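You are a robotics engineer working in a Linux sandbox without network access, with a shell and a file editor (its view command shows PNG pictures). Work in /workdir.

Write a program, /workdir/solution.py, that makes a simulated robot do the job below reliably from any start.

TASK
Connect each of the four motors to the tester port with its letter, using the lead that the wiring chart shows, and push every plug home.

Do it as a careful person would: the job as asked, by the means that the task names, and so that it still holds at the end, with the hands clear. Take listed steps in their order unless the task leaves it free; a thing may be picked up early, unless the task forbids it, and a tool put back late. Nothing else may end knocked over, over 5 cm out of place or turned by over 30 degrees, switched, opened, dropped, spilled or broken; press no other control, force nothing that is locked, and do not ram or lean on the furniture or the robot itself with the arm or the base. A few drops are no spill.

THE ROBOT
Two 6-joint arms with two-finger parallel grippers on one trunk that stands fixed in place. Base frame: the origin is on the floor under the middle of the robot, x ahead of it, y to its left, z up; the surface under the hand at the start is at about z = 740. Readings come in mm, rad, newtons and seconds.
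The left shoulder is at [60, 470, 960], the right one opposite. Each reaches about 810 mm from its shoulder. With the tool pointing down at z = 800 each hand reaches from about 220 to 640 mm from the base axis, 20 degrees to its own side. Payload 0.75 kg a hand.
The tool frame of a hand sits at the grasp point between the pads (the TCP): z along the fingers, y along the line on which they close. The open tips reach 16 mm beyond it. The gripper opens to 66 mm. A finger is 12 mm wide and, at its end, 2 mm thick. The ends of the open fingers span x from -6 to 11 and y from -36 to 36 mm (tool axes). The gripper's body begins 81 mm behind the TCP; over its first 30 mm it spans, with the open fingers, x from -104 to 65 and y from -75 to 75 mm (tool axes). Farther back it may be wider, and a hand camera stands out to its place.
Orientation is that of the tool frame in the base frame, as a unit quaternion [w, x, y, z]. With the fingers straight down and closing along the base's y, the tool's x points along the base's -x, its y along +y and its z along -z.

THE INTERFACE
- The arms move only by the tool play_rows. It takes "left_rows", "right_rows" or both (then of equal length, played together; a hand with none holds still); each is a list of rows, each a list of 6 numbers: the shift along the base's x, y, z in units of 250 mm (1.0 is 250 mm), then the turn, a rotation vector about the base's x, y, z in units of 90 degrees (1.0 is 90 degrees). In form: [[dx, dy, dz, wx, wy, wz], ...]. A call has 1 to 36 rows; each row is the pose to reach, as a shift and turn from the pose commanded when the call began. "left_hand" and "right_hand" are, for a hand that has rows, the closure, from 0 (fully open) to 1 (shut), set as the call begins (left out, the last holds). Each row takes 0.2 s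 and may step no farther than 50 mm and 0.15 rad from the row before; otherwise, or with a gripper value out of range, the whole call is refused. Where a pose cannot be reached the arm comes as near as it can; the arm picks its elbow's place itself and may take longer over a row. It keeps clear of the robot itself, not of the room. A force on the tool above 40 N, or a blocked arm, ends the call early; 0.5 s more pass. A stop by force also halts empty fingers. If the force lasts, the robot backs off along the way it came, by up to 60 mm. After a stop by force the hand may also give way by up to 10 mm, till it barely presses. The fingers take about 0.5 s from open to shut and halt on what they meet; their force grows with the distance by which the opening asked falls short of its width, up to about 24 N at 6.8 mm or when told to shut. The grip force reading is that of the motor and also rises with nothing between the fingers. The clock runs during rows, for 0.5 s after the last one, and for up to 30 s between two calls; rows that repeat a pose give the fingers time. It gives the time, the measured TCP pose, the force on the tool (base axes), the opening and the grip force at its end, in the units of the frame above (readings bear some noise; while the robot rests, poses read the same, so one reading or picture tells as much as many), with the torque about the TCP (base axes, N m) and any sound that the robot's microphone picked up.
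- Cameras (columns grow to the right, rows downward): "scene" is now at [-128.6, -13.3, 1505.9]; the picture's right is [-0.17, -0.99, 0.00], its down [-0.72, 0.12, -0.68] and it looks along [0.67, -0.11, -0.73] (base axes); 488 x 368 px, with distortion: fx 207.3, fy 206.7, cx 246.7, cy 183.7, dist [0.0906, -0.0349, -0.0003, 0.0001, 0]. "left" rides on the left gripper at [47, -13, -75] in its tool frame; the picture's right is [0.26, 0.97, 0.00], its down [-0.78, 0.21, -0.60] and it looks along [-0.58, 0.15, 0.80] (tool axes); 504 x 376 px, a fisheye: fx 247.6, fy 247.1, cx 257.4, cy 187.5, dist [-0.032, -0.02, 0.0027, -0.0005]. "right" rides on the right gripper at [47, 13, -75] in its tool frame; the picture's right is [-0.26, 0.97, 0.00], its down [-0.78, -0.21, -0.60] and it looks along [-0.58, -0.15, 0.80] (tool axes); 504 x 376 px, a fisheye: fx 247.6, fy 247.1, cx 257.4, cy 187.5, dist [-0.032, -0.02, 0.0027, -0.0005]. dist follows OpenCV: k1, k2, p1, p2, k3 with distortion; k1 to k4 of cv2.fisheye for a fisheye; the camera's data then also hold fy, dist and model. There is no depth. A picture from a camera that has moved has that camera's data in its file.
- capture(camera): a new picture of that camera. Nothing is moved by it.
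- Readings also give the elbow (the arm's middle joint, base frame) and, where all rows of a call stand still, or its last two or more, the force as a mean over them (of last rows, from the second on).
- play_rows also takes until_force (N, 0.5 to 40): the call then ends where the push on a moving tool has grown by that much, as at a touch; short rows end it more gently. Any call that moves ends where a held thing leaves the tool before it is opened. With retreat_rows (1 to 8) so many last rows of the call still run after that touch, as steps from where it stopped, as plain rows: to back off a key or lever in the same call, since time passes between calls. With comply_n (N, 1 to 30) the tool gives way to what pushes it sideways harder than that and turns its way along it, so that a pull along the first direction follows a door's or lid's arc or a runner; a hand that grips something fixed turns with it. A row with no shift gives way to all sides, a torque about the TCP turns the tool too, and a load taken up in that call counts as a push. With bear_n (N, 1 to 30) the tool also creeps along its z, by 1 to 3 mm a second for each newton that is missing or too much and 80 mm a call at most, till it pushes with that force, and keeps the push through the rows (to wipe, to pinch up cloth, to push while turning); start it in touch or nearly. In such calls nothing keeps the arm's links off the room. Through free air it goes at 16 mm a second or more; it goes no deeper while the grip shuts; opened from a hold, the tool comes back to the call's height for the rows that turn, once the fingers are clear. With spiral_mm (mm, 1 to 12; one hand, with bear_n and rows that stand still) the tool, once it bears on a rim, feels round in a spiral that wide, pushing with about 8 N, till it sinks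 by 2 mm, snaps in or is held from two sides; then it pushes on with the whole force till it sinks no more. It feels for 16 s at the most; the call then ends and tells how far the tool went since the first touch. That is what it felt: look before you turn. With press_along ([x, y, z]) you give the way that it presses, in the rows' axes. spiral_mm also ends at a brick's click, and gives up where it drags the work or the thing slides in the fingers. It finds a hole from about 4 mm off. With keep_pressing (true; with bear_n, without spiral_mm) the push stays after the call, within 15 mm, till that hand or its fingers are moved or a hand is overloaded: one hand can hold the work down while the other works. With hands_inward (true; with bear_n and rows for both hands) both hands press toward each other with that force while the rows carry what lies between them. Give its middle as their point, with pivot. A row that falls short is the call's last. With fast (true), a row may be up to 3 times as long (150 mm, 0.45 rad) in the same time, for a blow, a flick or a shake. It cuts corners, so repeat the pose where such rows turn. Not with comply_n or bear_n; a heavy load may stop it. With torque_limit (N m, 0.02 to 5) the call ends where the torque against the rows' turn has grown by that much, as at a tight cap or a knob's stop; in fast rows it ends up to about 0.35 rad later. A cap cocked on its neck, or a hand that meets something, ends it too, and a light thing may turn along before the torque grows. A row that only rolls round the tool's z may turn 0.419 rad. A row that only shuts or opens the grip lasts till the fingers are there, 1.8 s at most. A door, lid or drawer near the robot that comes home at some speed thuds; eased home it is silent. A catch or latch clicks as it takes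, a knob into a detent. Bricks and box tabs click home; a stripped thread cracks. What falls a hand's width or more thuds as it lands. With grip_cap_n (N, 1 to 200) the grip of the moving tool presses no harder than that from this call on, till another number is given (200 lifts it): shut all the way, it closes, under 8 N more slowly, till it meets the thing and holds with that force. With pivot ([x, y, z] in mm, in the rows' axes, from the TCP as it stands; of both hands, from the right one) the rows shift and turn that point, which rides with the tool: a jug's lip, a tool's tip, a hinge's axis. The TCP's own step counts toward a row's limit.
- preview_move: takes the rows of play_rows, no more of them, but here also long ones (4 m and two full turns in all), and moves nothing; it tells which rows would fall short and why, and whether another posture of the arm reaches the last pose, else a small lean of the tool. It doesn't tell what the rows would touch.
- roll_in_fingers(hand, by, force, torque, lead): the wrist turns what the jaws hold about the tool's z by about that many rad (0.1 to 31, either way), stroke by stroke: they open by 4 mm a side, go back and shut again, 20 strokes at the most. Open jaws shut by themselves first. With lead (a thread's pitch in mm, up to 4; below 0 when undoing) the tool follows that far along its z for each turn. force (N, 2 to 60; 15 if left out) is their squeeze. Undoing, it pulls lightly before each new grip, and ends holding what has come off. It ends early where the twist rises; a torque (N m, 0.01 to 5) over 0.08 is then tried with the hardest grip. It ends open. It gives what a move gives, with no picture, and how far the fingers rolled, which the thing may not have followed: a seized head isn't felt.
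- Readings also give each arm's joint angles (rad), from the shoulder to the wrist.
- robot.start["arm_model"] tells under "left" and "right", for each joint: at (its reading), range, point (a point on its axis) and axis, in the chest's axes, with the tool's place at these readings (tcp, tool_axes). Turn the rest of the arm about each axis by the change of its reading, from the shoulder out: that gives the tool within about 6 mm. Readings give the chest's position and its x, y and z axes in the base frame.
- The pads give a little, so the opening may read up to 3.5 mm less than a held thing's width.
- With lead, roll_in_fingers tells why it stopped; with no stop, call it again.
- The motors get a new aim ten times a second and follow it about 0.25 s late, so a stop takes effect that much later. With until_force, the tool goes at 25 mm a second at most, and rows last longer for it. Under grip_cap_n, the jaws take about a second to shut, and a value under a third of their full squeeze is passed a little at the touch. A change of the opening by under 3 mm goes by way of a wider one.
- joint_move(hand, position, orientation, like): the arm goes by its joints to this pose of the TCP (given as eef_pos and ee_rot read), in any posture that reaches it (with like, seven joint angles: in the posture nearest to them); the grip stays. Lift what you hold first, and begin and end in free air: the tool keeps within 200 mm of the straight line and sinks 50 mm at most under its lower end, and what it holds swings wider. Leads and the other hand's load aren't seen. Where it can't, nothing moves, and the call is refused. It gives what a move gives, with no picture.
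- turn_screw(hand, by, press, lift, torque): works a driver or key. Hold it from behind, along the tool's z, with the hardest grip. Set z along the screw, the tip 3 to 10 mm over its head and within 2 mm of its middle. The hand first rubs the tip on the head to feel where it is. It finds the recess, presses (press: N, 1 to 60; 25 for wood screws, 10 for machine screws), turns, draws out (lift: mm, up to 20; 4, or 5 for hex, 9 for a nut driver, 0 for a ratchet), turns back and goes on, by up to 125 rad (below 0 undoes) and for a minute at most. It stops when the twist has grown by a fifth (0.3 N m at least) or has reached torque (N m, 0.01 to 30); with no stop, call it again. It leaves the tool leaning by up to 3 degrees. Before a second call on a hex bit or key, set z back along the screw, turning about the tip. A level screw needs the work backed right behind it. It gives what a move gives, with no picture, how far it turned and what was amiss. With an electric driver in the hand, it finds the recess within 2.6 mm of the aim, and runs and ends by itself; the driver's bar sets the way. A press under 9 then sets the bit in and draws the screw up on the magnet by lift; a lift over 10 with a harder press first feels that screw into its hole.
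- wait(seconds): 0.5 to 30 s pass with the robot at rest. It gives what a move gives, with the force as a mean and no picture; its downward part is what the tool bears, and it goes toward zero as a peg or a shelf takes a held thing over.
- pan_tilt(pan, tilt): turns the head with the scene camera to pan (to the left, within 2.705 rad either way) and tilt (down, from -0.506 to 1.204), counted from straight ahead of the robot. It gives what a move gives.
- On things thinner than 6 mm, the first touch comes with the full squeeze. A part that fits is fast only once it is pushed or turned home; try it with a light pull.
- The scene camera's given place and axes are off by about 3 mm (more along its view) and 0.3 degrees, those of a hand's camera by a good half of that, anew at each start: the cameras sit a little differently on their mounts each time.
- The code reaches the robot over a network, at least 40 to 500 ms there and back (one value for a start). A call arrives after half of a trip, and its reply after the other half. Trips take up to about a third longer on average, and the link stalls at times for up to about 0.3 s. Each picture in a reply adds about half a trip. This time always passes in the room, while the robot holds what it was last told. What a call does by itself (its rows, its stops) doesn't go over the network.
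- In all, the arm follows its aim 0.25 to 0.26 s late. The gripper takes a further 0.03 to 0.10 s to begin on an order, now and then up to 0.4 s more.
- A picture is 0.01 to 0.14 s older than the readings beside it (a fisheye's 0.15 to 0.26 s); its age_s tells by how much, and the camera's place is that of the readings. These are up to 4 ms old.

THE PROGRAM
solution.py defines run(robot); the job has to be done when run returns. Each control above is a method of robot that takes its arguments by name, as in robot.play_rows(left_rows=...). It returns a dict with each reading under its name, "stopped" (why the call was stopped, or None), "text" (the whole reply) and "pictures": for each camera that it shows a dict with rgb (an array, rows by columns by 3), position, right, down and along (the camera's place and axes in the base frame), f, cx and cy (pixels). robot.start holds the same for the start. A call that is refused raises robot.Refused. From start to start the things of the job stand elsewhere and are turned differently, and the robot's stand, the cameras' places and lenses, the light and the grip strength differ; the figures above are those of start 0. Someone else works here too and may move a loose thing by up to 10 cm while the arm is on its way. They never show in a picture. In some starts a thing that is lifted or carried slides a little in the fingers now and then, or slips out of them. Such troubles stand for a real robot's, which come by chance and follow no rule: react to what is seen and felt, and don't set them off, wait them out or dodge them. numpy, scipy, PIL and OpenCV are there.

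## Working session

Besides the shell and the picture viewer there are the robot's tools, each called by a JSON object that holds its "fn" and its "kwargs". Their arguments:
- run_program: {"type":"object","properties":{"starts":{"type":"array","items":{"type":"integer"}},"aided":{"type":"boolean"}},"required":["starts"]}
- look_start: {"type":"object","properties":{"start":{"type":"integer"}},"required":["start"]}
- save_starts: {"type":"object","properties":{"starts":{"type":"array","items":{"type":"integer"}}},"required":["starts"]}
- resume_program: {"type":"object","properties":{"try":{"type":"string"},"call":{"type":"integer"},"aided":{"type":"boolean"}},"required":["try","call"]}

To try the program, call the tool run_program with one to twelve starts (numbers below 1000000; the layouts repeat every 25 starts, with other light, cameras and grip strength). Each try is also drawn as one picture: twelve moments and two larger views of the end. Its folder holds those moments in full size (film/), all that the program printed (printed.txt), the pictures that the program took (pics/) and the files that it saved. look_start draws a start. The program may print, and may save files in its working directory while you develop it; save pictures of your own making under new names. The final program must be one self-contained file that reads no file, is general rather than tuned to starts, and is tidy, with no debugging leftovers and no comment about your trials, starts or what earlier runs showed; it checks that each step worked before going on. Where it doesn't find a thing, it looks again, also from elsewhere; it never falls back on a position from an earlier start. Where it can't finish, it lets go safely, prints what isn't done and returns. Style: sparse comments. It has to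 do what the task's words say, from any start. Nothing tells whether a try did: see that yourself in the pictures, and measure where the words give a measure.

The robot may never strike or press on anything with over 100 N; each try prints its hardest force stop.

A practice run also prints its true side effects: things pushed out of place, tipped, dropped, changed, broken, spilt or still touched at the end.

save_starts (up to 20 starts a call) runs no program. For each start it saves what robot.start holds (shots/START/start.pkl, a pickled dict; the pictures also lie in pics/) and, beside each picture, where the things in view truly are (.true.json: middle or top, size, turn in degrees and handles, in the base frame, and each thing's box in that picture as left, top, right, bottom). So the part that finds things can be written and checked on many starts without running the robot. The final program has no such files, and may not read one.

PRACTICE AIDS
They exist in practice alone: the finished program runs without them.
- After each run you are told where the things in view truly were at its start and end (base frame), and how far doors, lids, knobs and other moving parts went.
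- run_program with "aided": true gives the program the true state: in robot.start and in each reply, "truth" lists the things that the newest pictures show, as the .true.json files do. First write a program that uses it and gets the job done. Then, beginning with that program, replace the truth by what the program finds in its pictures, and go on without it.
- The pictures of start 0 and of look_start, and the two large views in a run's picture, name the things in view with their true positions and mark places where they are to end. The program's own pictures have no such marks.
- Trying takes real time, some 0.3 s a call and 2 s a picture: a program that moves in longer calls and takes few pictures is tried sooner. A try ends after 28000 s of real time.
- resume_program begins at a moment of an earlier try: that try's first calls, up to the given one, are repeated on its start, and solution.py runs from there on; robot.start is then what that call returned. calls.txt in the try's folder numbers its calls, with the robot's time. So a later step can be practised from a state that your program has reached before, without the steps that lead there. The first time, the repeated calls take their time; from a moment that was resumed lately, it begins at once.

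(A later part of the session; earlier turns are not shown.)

{"fn": "run_program", "kwargs": {"starts": [1,3,4,8,9,11,13,14,15,17,18,19]}}

```text
start 1: the program ran to its end; ended at 65 s after 34 calls; force stops 0; side effects: none; picture: runs/040_start1/film.png
truly, at the start (base frame, mm): blue motor lead middle [407.0, 47.0, 743.0]; blue motor plug middle [458.0, 232.0, 746.0], turned -15.0 degrees; blue motor plug middle [357.0, -138.0, 746.0], turned 164.0 degrees; red motor lead middle [343.0, 130.0, 743.0]; red motor plug middle [349.0, 322.0, 746.0], turned -2.0 degrees; red motor plug middle [337.0, -62.0, 746.0], turned 178.0 degrees; yellow motor lead middle [429.0, 53.0, 744.0]; yellow motor plug middle [391.0, 239.0, 746.0], turned 3.0 degrees; yellow motor plug middle [472.0, -132.0, 746.0], turned -176.0 degrees; green motor lead middle [478.0, 106.0, 743.0]; green motor plug middle [469.0, 297.0, 746.0], turned 6.0 degrees; green motor plug middle [484.0, -86.0, 746.0], turned -178.0 degrees; towel tray middle [440.0, 555.0, 752.0], turned -90.0 degrees; fan bridge middle [305.0, -370.0, 750.0], turned -87.0 degrees
truly, at the end (base frame, mm): blue motor lead middle [407.0, 47.0, 743.0]; blue motor plug middle [458.0, 232.0, 746.0], turned -15.0 degrees; blue motor plug middle [357.0, -138.0, 746.0], turned 164.0 degrees; red motor lead middle [343.0, 130.0, 743.0]; red motor plug middle [349.0, 322.0, 746.0], turned -2.0 degrees; red motor plug middle [337.0, -62.0, 746.0], turned 178.0 degrees; yellow motor lead middle [429.0, 53.0, 744.0]; yellow motor plug middle [391.0, 239.0, 746.0], turned 3.0 degrees; yellow motor plug middle [472.0, -132.0, 746.0], turned -176.0 degrees; green motor lead middle [478.0, 106.0,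 743.0]; green motor plug middle [469.0, 297.0, 746.0], turned 6.0 degrees; green motor plug middle [484.0, -86.0, 746.0], turned -178.0 degrees; control board middle [455.0, -335.0, 750.0], turned -93.0 degrees; fan bridge middle [305.0, -370.0, 750.0], turned -87.0 degrees; towel tray middle [440.0, 555.0, 752.0], turned -90.0 degrees; wiring chart middle [717.0, 101.0, 873.0], turned -98.0 degrees

start 3: the program ran to its end; ended at 55 s after 26 calls; force stops 0; side effects: none; picture: runs/040_start3/film.png
truly, at the start (base frame, mm): blue motor lead middle [279.0, -135.0, 743.0]; blue motor plug middle [297.0, 56.0, 746.0], turned -2.0 degrees; blue motor plug middle [246.0, -324.0, 746.0], turned 169.0 degrees; red motor lead middle [462.0, -47.0, 743.0]; red motor plug middle [448.0, 145.0, 746.0], turned 4.0 degrees; red motor plug middle [464.0, -238.0, 746.0], turned 178.0 degrees; yellow motor lead middle [347.0, -7.0, 743.0]; yellow motor plug middle [303.0, 180.0, 746.0], turned 13.0 degrees; yellow motor plug middle [390.0, -194.0, 746.0], turned -167.0 degrees; green motor lead middle [460.0, 28.0, 744.0]; green motor plug middle [488.0, 217.0, 746.0], turned -4.0 degrees; green motor plug middle [429.0, -161.0, 746.0], turned 174.0 degrees; control board middle [455.0, -435.0, 750.0], turned -93.0 degrees; fan bridge middle [305.0, -470.0, 750.0], turned -87.0 degrees
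truly, at the end (base frame, mm): blue motor lead middle [279.0, -135.0, 743.0]; blue motor plug middle [297.0, 56.0, 746.0], turned -2.0 degrees; blue motor plug middle [246.0, -324.0, 746.0], turned 169.0 degrees; red motor lead middle [462.0, -47.0, 743.0]; red motor plug middle [448.0, 145.0, 746.0], turned 4.0 degrees; red motor plug middle [464.0, -238.0, 746.0], turned 178.0 degrees; yellow motor lead middle [347.0, -7.0, 743.0]; yellow motor plug middle [303.0, 180.0, 746.0], turned 13.0 degrees; yellow motor plug middle [390.0, -194.0, 746.0], turned -167.0 degrees; green motor lead middle [460.0, 28.0, 744.0]; green motor plug middle [488.0, 217.0, 746.0], turned -4.0 degrees; green motor plug middle [429.0, -161.0, 746.0], turned 174.0 degrees; control board middle [455.0, -435.0, 750.0], turned -93.0 degrees; towel tray middle [440.0, 455.0, 752.0], turned -90.0 degrees; fan bridge middle [305.0, -470.0, 750.0], turned -87.0 degrees; wiring chart middle [744.0, -74.0, 873.0], turned -80.0 degrees

start 4: the program ran to its end; ended at 78 s after 42 calls; force stops 0; side effects: none; picture: runs/040_start4/film.png
truly, at the start (base frame, mm): blue motor lead middle [302.0, -139.0, 743.0]; blue motor plug middle [364.0, 43.0, 746.0], turned -19.0 degrees; blue motor plug middle [239.0, -320.0, 746.0], turned 161.0 degrees; red motor lead middle [349.0, 32.0, 743.0]; red motor plug middle [349.0, 224.0, 746.0], turned 0.0 degrees; red motor plug middle [349.0, -160.0, 746.0], turned 180.0 degrees; yellow motor lead middle [383.0, -108.0, 744.0]; yellow motor plug middle [418.0, 80.0, 746.0], turned -14.0 degrees; yellow motor plug middle [360.0, -299.0, 746.0], turned 174.0 degrees; green motor lead middle [397.0, -38.0, 743.0]; green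 motor plug middle [368.0, 151.0, 746.0], turned 4.0 degrees; green motor plug middle [425.0, -228.0, 746.0], turned -174.0 degrees; towel tray middle [440.0, 455.0, 752.0], turned -90.0 degrees; fan bridge middle [305.0, -470.0, 750.0], turned -87.0 degrees; control board middle [455.0, -435.0, 750.0], turned -93.0 degrees
truly, at the end (base frame, mm): blue motor lead middle [302.0, -139.0, 743.0]; blue motor plug middle [364.0, 43.0, 746.0], turned -19.0 degrees; blue motor plug middle [239.0, -320.0, 746.0], turned 161.0 degrees; red motor lead middle [349.0, 32.0, 743.0]; red motor plug middle [349.0, 224.0, 746.0], turned 0.0 degrees; red motor plug middle [349.0, -160.0, 746.0], turned 180.0 degrees; yellow motor lead middle [383.0, -108.0, 744.0]; yellow motor plug middle [418.0, 80.0, 746.0], turned -14.0 degrees; yellow motor plug middle [360.0, -299.0, 746.0], turned 174.0 degrees; green motor lead middle [397.0, -38.0, 743.0]; green motor plug middle [368.0, 151.0, 746.0], turned 4.0 degrees; green motor plug middle [425.0, -228.0, 746.0], turned -174.0 degrees; control board middle [455.0, -435.0, 750.0], turned -93.0 degrees; fan bridge middle [305.0, -470.0, 750.0], turned -87.0 degrees; towel tray middle [440.0, 455.0, 752.0], turned -90.0 degrees; wiring chart middle [741.0, -86.0, 873.0], turned -80.0 degrees

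start 8: the program ran to its end; ended at 56 s after 30 calls; force stops 0; side effects: none; picture: runs/040_start8/film.png
truly, at the start (base frame, mm): blue motor lead middle [281.0, -62.0, 743.0]; blue motor plug middle [244.0, 126.0, 746.0], turned 11.0 degrees; blue motor plug middle [318.0, -250.0, 746.0], turned -169.0 degrees; red motor lead middle [325.0, 81.0, 743.0]; red motor plug middle [296.0, 271.0, 746.0], turned 9.0 degrees; red motor plug middle [354.0, -108.0, 746.0], turned -171.0 degrees; yellow motor lead middle [456.0, -18.0, 743.0]; yellow motor plug middle [409.0, 168.0, 746.0], turned 15.0 degrees; yellow motor plug middle [506.0, -203.0, 746.0], turned -162.0 degrees; green motor lead middle [470.0, 58.0, 743.0]; green motor plug middle [452.0, 249.0, 746.0], turned 6.0 degrees; green motor plug middle [492.0, -133.0, 746.0], turned -171.0 degrees; fan bridge middle [305.0, -420.0, 750.0], turned -87.0 degrees; control board middle [455.0, -385.0, 750.0], turned -93.0 degrees; towel tray middle [440.0, 505.0, 752.0], turned -90.0 degrees; wiring chart middle [701.0, -59.0, 873.0], turned -87.0 degrees
truly, at the end (base frame, mm): blue motor lead middle [281.0, -62.0, 743.0]; blue motor plug middle [244.0, 126.0, 746.0], turned 11.0 degrees; blue motor plug middle [318.0, -250.0, 746.0], turned -169.0 degrees; red motor lead middle [325.0, 81.0, 743.0]; red motor plug middle [296.0, 271.0, 746.0], turned 9.0 degrees; red motor plug middle [354.0, -108.0, 746.0], turned -171.0 degrees; yellow motor lead middle [456.0, -18.0, 743.0]; yellow motor plug middle [409.0, 168.0, 746.0], turned 15.0 degrees; yellow motor plug middle [506.0, -203.0, 746.0], turned -162.0 degrees; green motor lead middle [470.0, 58.0, 743.0]; green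 motor plug middle [452.0, 249.0, 746.0], turned 6.0 degrees; green motor plug middle [492.0, -133.0, 746.0], turned -171.0 degrees; control board middle [455.0, -385.0, 750.0], turned -93.0 degrees; fan bridge middle [305.0, -420.0, 750.0], turned -87.0 degrees; towel tray middle [440.0, 505.0, 752.0], turned -90.0 degrees; wiring chart middle [701.0, -59.0, 873.0], turned -87.0 degrees

start 9: the program ran to its end; ended at 58 s after 30 calls; force stops 0; side effects: none; picture: runs/040_start9/film.png
truly, at the start (base frame, mm): blue motor lead middle [295.0, -180.0, 743.0]; blue motor plug middle [275.0, 11.0, 746.0], turned 6.0 degrees; blue motor plug middle [314.0, -371.0, 746.0], turned -174.0 degrees; red motor lead middle [389.0, 26.0, 744.0]; red motor plug middle [321.0, 205.0, 746.0], turned 14.0 degrees; red motor plug middle [484.0, -139.0, 750.0], turned -145.0 degrees; yellow motor lead middle [481.0, -169.0, 743.0]; yellow motor plug middle [487.0, 23.0, 746.0], turned -2.0 degrees; yellow motor plug middle [474.0, -361.0, 746.0], turned 179.0 degrees; green motor lead middle [462.0, -94.0, 743.0]; green motor plug middle [435.0, 96.0, 746.0], turned 7.0 degrees; green motor plug middle [513.0, -277.0, 746.0], turned -156.0 degrees; towel tray middle [440.0, 355.0, 752.0], turned -90.0 degrees; control board middle [455.0, -535.0, 750.0], turned -93.0 degrees; fan bridge middle [305.0, -570.0, 750.0], turned -87.0 degrees
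truly, at the end (base frame, mm): blue motor lead middle [295.0, -180.0, 743.0]; blue motor plug middle [275.0, 11.0, 746.0], turned 6.0 degrees; blue motor plug middle [314.0, -371.0, 746.0], turned -174.0 degrees; red motor lead middle [389.0, 26.0, 744.0]; red motor plug middle [321.0, 205.0, 746.0], turned 14.0 degrees; red motor plug middle [484.0, -139.0, 750.0], turned -145.0 degrees; yellow motor lead middle [481.0, -169.0, 743.0]; yellow motor plug middle [487.0, 23.0, 746.0], turned -2.0 degrees; yellow motor plug middle [474.0, -361.0, 746.0], turned 179.0 degrees; green motor lead middle [462.0, -94.0, 743.0]; green motor plug middle [435.0, 96.0, 746.0], turned 7.0 degrees; green motor plug middle [513.0, -277.0, 746.0], turned -156.0 degrees; towel tray middle [440.0, 355.0, 752.0], turned -90.0 degrees; control board middle [455.0, -535.0, 750.0], turned -93.0 degrees; fan bridge middle [305.0, -570.0, 750.0], turned -87.0 degrees; wiring chart middle [733.0, -133.0, 873.0], turned -84.0 degrees

start 11: the program ran to its end; ended at 66 s after 34 calls; force stops 0; side effects: none; picture: runs/040_start11/film.png
truly, at the start (base frame, mm): blue motor lead middle [311.0, 38.0, 743.0]; blue motor plug middle [282.0, 227.0, 746.0], turned 1.0 degrees; blue motor plug middle [352.0, -149.0, 746.0], turned -170.0 degrees; red motor lead middle [269.0, 18.0, 744.0]; red motor plug middle [338.0, 191.0, 746.0], turned -34.0 degrees; red motor plug middle [283.0, -164.0, 746.0], turned -157.0 degrees; yellow motor lead middle [454.0, 52.0, 743.0]; yellow motor plug middle [473.0, 242.0, 746.0], turned -2.0 degrees; yellow motor plug middle [436.0, -139.0, 746.0], turned 175.0 degrees; green motor lead middle [442.0, 114.0, 744.0]; green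 motor plug middle [401.0, 301.0, 746.0], turned 6.0 degrees; green motor plug middle [487.0, -72.0, 746.0], turned -171.0 degrees; towel tray middle [440.0, 555.0, 752.0], turned -90.0 degrees; control board middle [455.0, -335.0, 750.0], turned -93.0 degrees; fan bridge middle [305.0, -370.0, 750.0], turned -87.0 degrees; wiring chart middle [703.0, 81.0, 873.0], turned -95.0 degrees
truly, at the end (base frame, mm): blue motor lead middle [311.0, 38.0, 743.0]; blue motor plug middle [282.0, 227.0, 746.0], turned 1.0 degrees; blue motor plug middle [352.0, -149.0, 746.0], turned -170.0 degrees; red motor lead middle [269.0, 18.0, 744.0]; red motor plug middle [338.0, 191.0, 746.0], turned -34.0 degrees; red motor plug middle [283.0, -164.0, 746.0], turned -157.0 degrees; yellow motor lead middle [454.0, 52.0, 743.0]; yellow motor plug middle [473.0, 242.0, 746.0], turned -2.0 degrees; yellow motor plug middle [436.0, -139.0, 746.0], turned 175.0 degrees; green motor lead middle [442.0, 114.0, 744.0]; green motor plug middle [401.0, 301.0, 746.0], turned 6.0 degrees; green motor plug middle [487.0, -72.0, 746.0], turned -171.0 degrees; control board middle [455.0, -335.0, 750.0], turned -93.0 degrees; fan bridge middle [305.0, -370.0, 750.0], turned -87.0 degrees; towel tray middle [440.0, 555.0, 752.0], turned -90.0 degrees; wiring chart middle [703.0, 81.0, 873.0], turned -95.0 degrees

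start 13: the program ran to its end; ended at 60 s after 30 calls; force stops 0; side effects: none; picture: runs/040_start13/film.png
truly, at the start (base frame, mm): blue motor lead middle [292.0, -198.0, 744.0]; blue motor plug middle [306.0, -7.0, 746.0], turned -3.0 degrees; blue motor plug middle [270.0, -388.0, 746.0], turned 173.0 degrees; red motor lead middle [285.0, -157.0, 743.0]; red motor plug middle [259.0, 29.0, 746.0], turned -6.0 degrees; red motor plug middle [336.0, -340.0, 746.0], turned -170.0 degrees; yellow motor lead middle [399.0, -169.0, 744.0]; yellow motor plug middle [422.0, 21.0, 746.0], turned -11.0 degrees; yellow motor plug middle [384.0, -361.0, 746.0], turned 175.0 degrees; green motor lead middle [394.0, -81.0, 743.0]; green motor plug middle [357.0, 103.0, 746.0], turned -3.0 degrees; green motor plug middle [470.0, -256.0, 746.0], turned -157.0 degrees; control board middle [455.0, -535.0, 750.0], turned -93.0 degrees; fan bridge middle [305.0, -570.0, 750.0], turned -87.0 degrees; wiring chart middle [707.0, -98.0, 873.0], turned -87.0 degrees; towel tray middle [440.0, 355.0, 752.0], turned -90.0 degrees
truly, at the end (base frame, mm): blue motor lead middle [292.0, -198.0, 744.0]; blue motor plug middle [306.0, -7.0, 746.0], turned -3.0 degrees; blue motor plug middle [270.0, -388.0, 746.0], turned 173.0 degrees; red motor lead middle [285.0, -157.0, 743.0]; red motor plug middle [259.0, 29.0, 746.0], turned -6.0 degrees; red motor plug middle [336.0, -340.0, 746.0], turned -170.0 degrees; yellow motor lead middle [399.0, -169.0, 744.0]; yellow motor plug middle [422.0, 21.0, 746.0], turned -11.0 degrees; yellow motor plug middle [384.0, -361.0, 746.0], turned 175.0 degrees; green motor lead middle [394.0, -81.0, 743.0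]; green motor plug middle [357.0, 103.0, 746.0], turned -3.0 degrees; green motor plug middle [470.0, -256.0, 746.0], turned -157.0 degrees; towel tray middle [440.0, 355.0, 752.0], turned -90.0 degrees; control board middle [455.0, -535.0, 750.0], turned -93.0 degrees; fan bridge middle [305.0, -570.0, 750.0], turned -87.0 degrees; wiring chart middle [707.0, -98.0, 873.0], turned -87.0 degrees

start 14: the program ran to its end; ended at 55 s after 30 calls; force stops 0; side effects: none; picture: runs/040_start14/film.png
truly, at the start (base frame, mm): blue motor lead middle [331.0, -83.0, 743.0]; blue motor plug middle [319.0, 109.0, 746.0], turned 4.0 degrees; blue motor plug middle [343.0, -274.0, 746.0], turned -176.0 degrees; red motor lead middle [461.0, -89.0, 743.0]; red motor plug middle [464.0, 103.0, 746.0], turned -2.0 degrees; red motor plug middle [461.0, -280.0, 746.0], turned -180.0 degrees; yellow motor lead middle [395.0, -160.0, 743.0]; yellow motor plug middle [376.0, 31.0, 746.0], turned 6.0 degrees; yellow motor plug middle [414.0, -351.0, 746.0], turned -174.0 degrees; green motor lead middle [483.0, -2.0, 744.0]; green motor plug middle [507.0, 188.0, 746.0], turned -6.0 degrees; green motor plug middle [439.0, -188.0, 746.0], turned 161.0 degrees; control board middle [455.0, -485.0, 750.0], turned -93.0 degrees; fan bridge middle [305.0, -520.0, 750.0], turned -87.0 degrees; wiring chart middle [703.0, -30.0, 873.0], turned -94.0 degrees; towel tray middle [440.0, 405.0, 752.0], turned -90.0 degrees
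truly, at the end (base frame, mm): blue motor lead middle [331.0, -83.0, 743.0]; blue motor plug middle [319.0, 109.0, 746.0], turned 4.0 degrees; blue motor plug middle [343.0, -274.0, 746.0], turned -176.0 degrees; red motor lead middle [461.0, -89.0, 743.0]; red motor plug middle [464.0, 103.0, 746.0], turned -2.0 degrees; red motor plug middle [461.0, -280.0, 746.0], turned -180.0 degrees; yellow motor lead middle [395.0, -160.0, 743.0]; yellow motor plug middle [376.0, 31.0, 746.0], turned 6.0 degrees; yellow motor plug middle [414.0, -351.0, 746.0], turned -174.0 degrees; green motor lead middle [483.0, -2.0, 744.0]; green motor plug middle [507.0, 188.0, 746.0], turned -6.0 degrees; green motor plug middle [439.0, -188.0, 746.0], turned 161.0 degrees; control board middle [455.0, -485.0, 750.0], turned -93.0 degrees; towel tray middle [440.0, 405.0, 752.0], turned -90.0 degrees; fan bridge middle [305.0, -520.0, 750.0], turned -87.0 degrees; wiring chart middle [703.0, -30.0, 873.0], turned -94.0 degrees

start 15: the program ran to its end; ended at 69 s after 34 calls; force stops 0; side effects: none; picture: runs/040_start15/film.png
truly, at the start (base frame, mm): blue motor lead middle [285.0, -131.0, 743.0]; blue motor plug middle [265.0, 60.0, 746.0], turned 6.0 degrees; blue motor plug middle [306.0, -322.0, 746.0], turned -174.0 degrees; red motor lead middle [461.0, -63.0, 743.0]; red motor plug middle [460.0, 128.0, 746.0], turned -3.0 degrees; red motor plug middle [459.0, -253.0, 746.0], turned 176.0 degrees; yellow motor lead middle [450.0, -67.0, 744.0]; yellow motor plug middle [500.0, 118.0, 746.0], turned -10.0 degrees; yellow motor plug middle [407.0, -253.0, 746.0], turned 173.0 degrees; green motor lead middle [414.0, 40.0, 743.0];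 green motor plug middle [407.0, 232.0, 746.0], turned 2.0 degrees; green motor plug middle [417.0, -152.0, 749.0], turned 180.0 degrees
truly, at the end (base frame, mm): blue motor lead middle [285.0, -131.0, 743.0]; blue motor plug middle [265.0, 60.0, 746.0], turned 6.0 degrees; blue motor plug middle [306.0, -322.0, 746.0], turned -174.0 degrees; red motor lead middle [461.0, -63.0, 743.0]; red motor plug middle [460.0, 128.0, 746.0], turned -3.0 degrees; red motor plug middle [459.0, -253.0, 746.0], turned 176.0 degrees; yellow motor lead middle [450.0, -67.0, 744.0]; yellow motor plug middle [500.0, 118.0, 746.0], turned -10.0 degrees; yellow motor plug middle [407.0, -253.0, 746.0], turned 173.0 degrees; green motor lead middle [414.0, 40.0, 743.0]; green motor plug middle [407.0, 232.0, 746.0], turned 2.0 degrees; green motor plug middle [417.0, -152.0, 749.0], turned 180.0 degrees; control board middle [455.0, -435.0, 750.0], turned -93.0 degrees; towel tray middle [440.0, 455.0, 752.0], turned -90.0 degrees; fan bridge middle [305.0, -470.0, 750.0], turned -87.0 degrees; wiring chart middle [710.0, -69.0, 873.0], turned -100.0 degrees

start 17: the program ran to its end; ended at 61 s after 30 calls; force stops 0; side effects: none; picture: runs/040_start17/film.png
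truly, at the start (base frame, mm): blue motor lead middle [298.0, -134.0, 744.0]; blue motor plug middle [262.0, 54.0, 746.0], turned 14.0 degrees; blue motor plug middle [310.0, -324.0, 746.0], turned -179.0 degrees; red motor lead middle [325.0, 20.0, 743.0]; red motor plug middle [341.0, 202.0, 746.0], turned 10.0 degrees; red motor plug middle [223.0, -131.0, 746.0], turned 133.0 degrees; yellow motor lead middle [422.0, -86.0, 743.0]; yellow motor plug middle [383.0, 101.0, 746.0], turned 10.0 degrees; yellow motor plug middle [459.0, -274.0, 746.0], turned -174.0 degrees; green motor lead middle [445.0, -57.0, 744.0]; green motor plug middle [476.0, 132.0, 746.0], turned -7.0 degrees; green motor plug middle [401.0, -244.0, 746.0], turned 166.0 degrees; fan bridge middle [305.0, -470.0, 750.0], turned -87.0 degrees; control board middle [455.0, -435.0, 750.0], turned -93.0 degrees
truly, at the end (base frame, mm): blue motor lead middle [298.0, -134.0, 744.0]; blue motor plug middle [262.0, 54.0, 746.0], turned 14.0 degrees; blue motor plug middle [310.0, -324.0, 746.0], turned -179.0 degrees; red motor lead middle [325.0, 20.0, 743.0]; red motor plug middle [341.0, 202.0, 746.0], turned 10.0 degrees; red motor plug middle [223.0, -131.0, 746.0], turned 133.0 degrees; yellow motor lead middle [422.0, -86.0, 743.0]; yellow motor plug middle [383.0, 101.0, 746.0], turned 10.0 degrees; yellow motor plug middle [459.0, -274.0, 746.0], turned -174.0 degrees; green motor lead middle [445.0, -57.0, 744.0]; green motor plug middle [476.0, 132.0, 746.0], turned -7.0 degrees; green motor plug middle [401.0, -244.0, 746.0], turned 166.0 degrees; control board middle [455.0, -435.0, 750.0], turned -93.0 degrees; fan bridge middle [305.0, -470.0, 750.0], turned -87.0 degrees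; towel tray middle [440.0, 455.0, 752.0], turned -90.0 degrees

start 18: the program ran to its end; ended at 55 s after 30 calls; force stops 0; side effects: none; picture: runs/040_start18/film.png
truly, at the start (base frame, mm): blue motor lead middle [327.0, -38.0, 743.0]; blue motor plug middle [307.0, 153.0, 746.0], turned 6.0 degrees; blue motor plug middle [346.0, -229.0, 746.0], turned -174.0 degrees; red motor lead middle [398.0, -23.0, 743.0]; red motor plug middle [372.0, 167.0, 746.0], turned 4.0 degrees; red motor plug middle [437.0, -211.0, 746.0], turned -166.0 degrees; yellow motor lead middle [358.0, 59.0, 743.0]; yellow motor plug middle [322.0, 247.0, 746.0], turned 12.0 degrees; yellow motor plug middle [398.0, -129.0, 746.0], turned -168.0 degrees; green motor lead middle [478.0, -3.0, 743.0]; green motor plug middle [483.0, 189.0, 746.0], turned -2.0 degrees; green motor plug middle [473.0, -195.0, 746.0], turned 178.0 degrees; control board middle [455.0, -385.0, 750.0], turned -93.0 degrees; fan bridge middle [305.0, -420.0, 750.0], turned -87.0 degrees; towel tray middle [440.0, 505.0, 752.0], turned -90.0 degrees
truly, at the end (base frame, mm): blue motor lead middle [327.0, -38.0, 743.0]; blue motor plug middle [307.0, 153.0, 746.0], turned 6.0 degrees; blue motor plug middle [346.0, -229.0, 746.0], turned -174.0 degrees; red motor lead middle [398.0, -23.0, 743.0]; red motor plug middle [372.0, 167.0, 746.0], turned 4.0 degrees; red motor plug middle [437.0, -211.0, 746.0], turned -166.0 degrees; yellow motor lead middle [358.0, 59.0, 743.0]; yellow motor plug middle [322.0, 247.0, 746.0], turned 12.0 degrees; yellow motor plug middle [398.0, -129.0, 746.0], turned -168.0 degrees; green motor lead middle [478.0, -3.0, 743.0]; green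 motor plug middle [483.0, 189.0, 746.0], turned -2.0 degrees; green motor plug middle [473.0, -195.0, 746.0], turned 178.0 degrees; control board middle [455.0, -385.0, 750.0], turned -93.0 degrees; fan bridge middle [305.0, -420.0, 750.0], turned -87.0 degrees; towel tray middle [440.0, 505.0, 752.0], turned -90.0 degrees; wiring chart middle [713.0, 96.0, 873.0], turned -88.0 degrees

start 19: the program ran to its end; ended at 43 s after 22 calls; force stops 0; side effects: none; picture: runs/040_start19/film.png
truly, at the start (base frame, mm): blue motor lead middle [301.0, -16.0, 743.0]; blue motor plug middle [305.0, 176.0, 746.0], turned -1.0 degrees; blue motor plug middle [296.0, -208.0, 746.0], turned 179.0 degrees; red motor lead middle [354.0, 44.0, 743.0]; red motor plug middle [380.0, 234.0, 746.0], turned -8.0 degrees; red motor plug middle [329.0, -147.0, 746.0], turned 172.0 degrees; yellow motor lead middle [447.0, -125.0, 744.0]; yellow motor plug middle [468.0, 65.0, 746.0], turned -12.0 degrees; yellow motor plug middle [442.0, -317.0, 746.0], turned 178.0 degrees; green motor lead middle [457.0, -8.0, 743.0]; green motor plug middle [429.0, 181.0, 746.0], turned 3.0 degrees; green motor plug middle [492.0, -196.0, 746.0], turned -173.0 degrees; control board middle [455.0, -435.0, 750.0], turned -93.0 degrees; fan bridge middle [305.0, -470.0, 750.0], turned -87.0 degrees; wiring chart middle [713.0, 12.0, 873.0], turned -82.0 degrees; towel tray middle [440.0, 455.0, 752.0], turned -90.0 degrees
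truly, at the end (base frame, mm): blue motor lead middle [301.0, -16.0, 743.0]; blue motor plug middle [305.0, 176.0, 746.0], turned -1.0 degrees; blue motor plug middle [296.0, -208.0, 746.0], turned 179.0 degrees; red motor lead middle [354.0, 44.0, 743.0]; red motor plug middle [380.0, 234.0, 746.0], turned -8.0 degrees; red motor plug middle [329.0, -147.0, 746.0], turned 172.0 degrees; yellow motor lead middle [447.0, -125.0, 744.0]; yellow motor plug middle [468.0, 65.0, 746.0], turned -12.0 degrees; yellow motor plug middle [442.0, -317.0, 746.0], turned 178.0 degrees; green motor lead middle [457.0, -8.0, 743.0]; green motor plug middle [429.0, 181.0, 746.0], turned 3.0 degrees; green motor plug middle [492.0, -196.0, 746.0], turned -173.0 degrees; control board middle [455.0, -435.0, 750.0], turned -93.0 degrees; towel tray middle [440.0, 455.0, 752.0], turned -90.0 degrees; fan bridge middle [305.0, -470.0, 750.0], turned -87.0 degrees; wiring chart middle [713.0, 12.0, 873.0], turned -82.0 degrees
```

```bash
cd /workdir; wc -l src/*; cat src/a_geom.py src/b_view.py
```

```text
  104 src/a_geom.py
  145 src/b_view.py
  218 src/c_rig.py
  151 src/d_plug.py
  312 src/e_arm.py
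  154 src/f_room.py
  246 src/g_plan.py
  349 src/z_job.py
 1679 total
"""Connects each motor to the tester port with its letter, by the lead that the chart shows."""
from collections import namedtuple
from contextlib import suppress
from itertools import combinations, islice, product

import cv2
import numpy as np
from scipy.optimize import linear_sum_assignment
from scipy.spatial import cKDTree
from scipy.spatial.transform import Rotation

X, Y, Z = np.eye(3)
DEG = np.pi / 180
TABLE = 740.0


class Mishap(Exception):
    """A step did not go as planned."""


class Shortfall(Mishap):
    """An arm could not follow its rows to the end."""


def unit(v):
    return np.asarray(v, float) / (np.linalg.norm(v) + 1e-12)


def norm(v):
    return float(np.linalg.norm(v))


def skew(v):
    return np.array([[0, -v[2], v[1]], [v[2], 0, -v[0]], [-v[1], v[0], 0]])


def rot(vector):
    return cv2.Rodrigues(np.asarray(vector, float))[0]


def rotvec(R):
    return Rotation.from_matrix(R).as_rotvec()


def squared_up(R):
    u, _, vt = np.linalg.svd(R)
    return u @ vt


def angle_about(axis, a, b):
    return np.arctan2(axis @ skew(a) @ b, a @ b - (a @ axis) * (b @ axis))


def corners(low, high):
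    return np.array([[x, y, z] for x in (low[0], high[0]) for y in (low[1], high[1])
                     for z in (low[2], high[2])], float)


def lattice(low, high, step):
    axes = [np.linspace(a, b, int(np.ceil((b - a) / step)) + 1) for a, b in zip(low, high)]
    return np.array(list(product(*axes)))


class Pose:
    def __init__(self, p, R=np.eye(3)):
        self.p, self.R = np.array(p, float), np.array(R, float)

    def __matmul__(self, other):
        return Pose(self.p + self.R @ other.p, self.R @ other.R)

    def __call__(self, points):
        return np.asarray(points, float) @ self.R.T + self.p

    def inv(self):
        return Pose(-self.p @ self.R, self.R.T)

    def shifted(self, d):
        return Pose(self.p + d, self.R)

    def nudged(self, twist):
        return Pose(self.p + twist[:3], rot(twist[3:]) @ self.R)

    def minus(self, other):
        return np.r_[self.p - other.p, rotvec(self.R @ other.R.T)]


def robust_fit(residuals, start, covariance, scale=2.0):
    """Fits parameters with a zero-mean prior to outlier-ridden rows of residuals."""
    white = np.linalg.inv(np.linalg.cholesky(covariance))
    step = 1e-3 * np.sqrt(np.diag(covariance))
    x = np.array(start, float)
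    for _ in range(6):
        r = residuals(x)
        size = np.linalg.norm(r, axis=1, keepdims=True)
        weight = 1 / np.sqrt(1 + (size / max(scale, 1.5 * np.median(size))) ** 2)
        J = np.array([((residuals(x + d) - r) * weight).ravel() for d in np.diag(step)]).T / step
        information = J.T @ J + white.T @ white
        change = np.linalg.solve(information, J.T @ (r * weight).ravel() + white.T @ white @ x)
        x -= change
        if change @ information @ change < 0.01:
            break
    return x, np.linalg.inv(information)


# Hue, its spread (degrees) and saturation, with the bench mat taken as grey.
COLOURS = {'red': (2, 13, 0.58), 'yellow': (46, 13, 0.6), 'green': (119, 28, 0.36), 'blue': (221, 28, 0.42),
           'orange': (23, 10, 0.65)}
LEADS = ('red', 'yellow', 'green', 'blue')
CHROMA = np.array([[1, -0.5, -0.5], [0, 0.866, -0.866]], np.float32)


class View:
    """A picture, its lens and the best estimate of the camera's pose."""
    ray_tables = {}

    def __init__(self, picture):
        self.rgb = np.asarray(picture['rgb'], np.float32)
        self.grey = self.rgb.mean(2)
        self.size = np.array(self.grey.shape[::-1])
        self.f = np.array([picture['f'], picture.get('fy', picture['f'])])
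        self.c = np.array([picture['cx'], picture['cy']])
        self.k = np.array(picture['dist'], float)
        self.fisheye = picture['model'] == 'fisheye'
        axes = np.array([picture['right'], picture['down'], picture['along']], float)
        self.read = self.pose = Pose(picture['position'], squared_up(axes.T))
        lens = (*self.f, *self.c, *self.k)
        if lens not in self.ray_tables:
            self.ray_tables[lens] = self.unproject(np.dstack(np.meshgrid(*map(np.arange, self.size))))
        self.rays = self.ray_tables[lens]
        self.open = self.clear = self.rays[..., 2] > (0.56 if self.fisheye else 0)
        self.white = np.full(3, 170, np.float32)
        self.maps = {}

    def pixels(self, P):
        k = self.k
        if self.fisheye:
            r = np.maximum(np.hypot(P[..., 0], P[..., 1]), 1e-9)
            t = np.arctan2(r, P[..., 2])
            gain = t / r * np.polyval([*k[::-1], 1], np.minimum(t, 1.4) ** 2)
            return P[..., :2] * gain[..., None] * self.f + self.c
        m = P[..., :2] / np.maximum(P[..., 2:], 1e-6)
        r2 = np.minimum((m * m).sum(-1, keepdims=True), 2.5)
        tangential = 2 * m * (m @ k[3:1:-1])[..., None] + r2 * k[3:1:-1]
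        return (m * np.polyval([k[4], k[1], k[0], 1], r2) + tangential) * self.f + self.c

    def unproject(self, uv):
        m = (uv - self.c) / self.f
        for _ in range(20):
            t = np.linalg.norm(m, axis=-1, keepdims=True) + 1e-9
            t_ray = t if self.fisheye else np.arctan(t)
            ray = np.concatenate([m / t * np.sin(t_ray), np.cos(t_ray)], -1)
            m = m + 0.8 * (uv - self.pixels(ray)) / self.f
        return ray

    def project(self, points, pose=None):
        pose = pose or self.pose
        return self.pixels((np.asarray(points, float) - pose.p) @ pose.R)

    def on_level(self, uv, z):
        d = self.pose.R @ self.unproject(np.asarray(uv, float))
        return self.pose.p + d * (z - self.pose.p[2]) / min(d[2], -1e-3)

    def sample(self, image, uv):
        maps = np.asarray(uv, np.float32)
        flat = maps.reshape(-1, maps.shape[-2] if maps.ndim > 2 else 1, 2)
        out = cv2.remap(np.asarray(image, np.float32), flat, None, cv2.INTER_LINEAR)
        return out.reshape(maps.shape[:-1] + image.shape[2:])

    def sees(self, points):
        return self.sample(self.clear, self.project(points)) > 0.99

    def balance(self, points):
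        """Takes the white balance from those points of the mat that are in view."""
        values = self.sample(self.rgb, self.project(points))[self.sees(points)]
        values = values[values.max(1) < 252]
        if len(values) > 60:
            light = values.sum(1)
            self.white = np.median(values[light >= np.percentile(light, 40)], 0)
            self.maps = {}
        return len(values) > 60

    def tint(self, colour):
        """Linear in the pixel values, so blur does not shift its edges."""
        hue = COLOURS[colour][0] * DEG
        return (self.rgb / self.white) @ (np.float32([np.cos(hue), np.sin(hue)]) @ CHROMA)

    def share(self, colour):
        """How much of each pixel has this colour, from 0 to 1."""
        if colour not in self.maps:
            n = cv2.GaussianBlur(self.rgb, (0, 0), 0.7) / self.white
            chroma = n @ CHROMA.T
            hue, spread, saturation = COLOURS[colour]
            off = (np.arctan2(chroma[..., 1], chroma[..., 0]) / DEG - hue + 180) % 360 - 180
            strength = np.linalg.norm(chroma, axis=2) / (n.max(2) + 0.15) / saturation
            gate = np.exp(-(off / spread) ** 4)
            self.maps[colour] = (np.clip((strength - 0.15) / 0.7, 0, 1) * gate).astype(np.float32)
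        return self.maps[colour]

    def leads(self):
        """The pixels on and next to any lead."""
        if LEADS not in self.maps:
            self.maps[LEADS] = cv2.dilate(np.uint8(sum(map(self.share, LEADS)) > 0.45), np.ones((5, 5))) > 0
        return self.maps[LEADS]

    def silhouette(self, solids, grow=0, pose=None):
        """The pixels that convex solids, each given by its corners, cover."""
        mask = np.zeros(self.grey.shape, np.uint8)
        for points in solids:
            hull = cv2.convexHull(np.int32(np.clip(self.project(points, pose), -3000, 3000) * 8))
            cv2.fillConvexPoly(mask, hull, 1, shift=3)
            if grow:
                cv2.polylines(mask, [hull], True, 1, 2 * grow, shift=3)
        return mask > 0

    def hide(self, solids, grow=3):
        self.clear = self.clear & ~self.silhouette(solids, grow)


def correlate(image, template, mask):
    """Normalised correlation of a masked template at every place in the image."""
    def slide(a, b):
        return cv2.matchTemplate(a, b.astype(np.float32), cv2.TM_CCORR)
    count = mask.sum()
    centred = (template - template[mask].mean()) * mask
    spread = np.maximum(slide(image * image, mask) - slide(image, mask) ** 2 / count, 0)
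    return slide(image, centred) / np.sqrt((spread + 16 * count) * ((centred ** 2).sum() + 1e-6))


def summit(scores, least):
    """The best place in a map of scores, to a fraction of a pixel from its middle, and its score."""
    i, j = np.unravel_index(scores.argmax(), scores.shape)
    n = scores[max(i - 1, 0):i + 2, max(j - 1, 0):j + 2]
    if scores[i, j] < least or n.shape != (3, 3):
        return None
    mixed = (n[0, 0] + n[2, 2] - n[0, 2] - n[2, 0]) / 4
    curve = np.array([[n[1] @ [1, -2, 1], mixed], [mixed, n[:, 1] @ [1, -2, 1]]])
    if np.linalg.eigvalsh(curve)[1] > -0.003:
        return None
    offset = np.linalg.solve(curve, [(n[1, 0] - n[1, 2]) / 2, (n[0, 1] - n[2, 1]) / 2])
    return np.array([j, i]) - len(scores) // 2 + np.clip(offset, -1, 1), scores[i, j]


def cut(image, low, high):
    """The part of an image between two corners, black beyond its border."""
    shift = np.float32([[1, 0, -low[0]], [0, 1, -low[1]]])
    size = tuple(int(v) for v in np.subtract(high, low))
    return cv2.warpAffine(np.asarray(image, np.float32), shift, size, flags=cv2.INTER_NEAREST)
```

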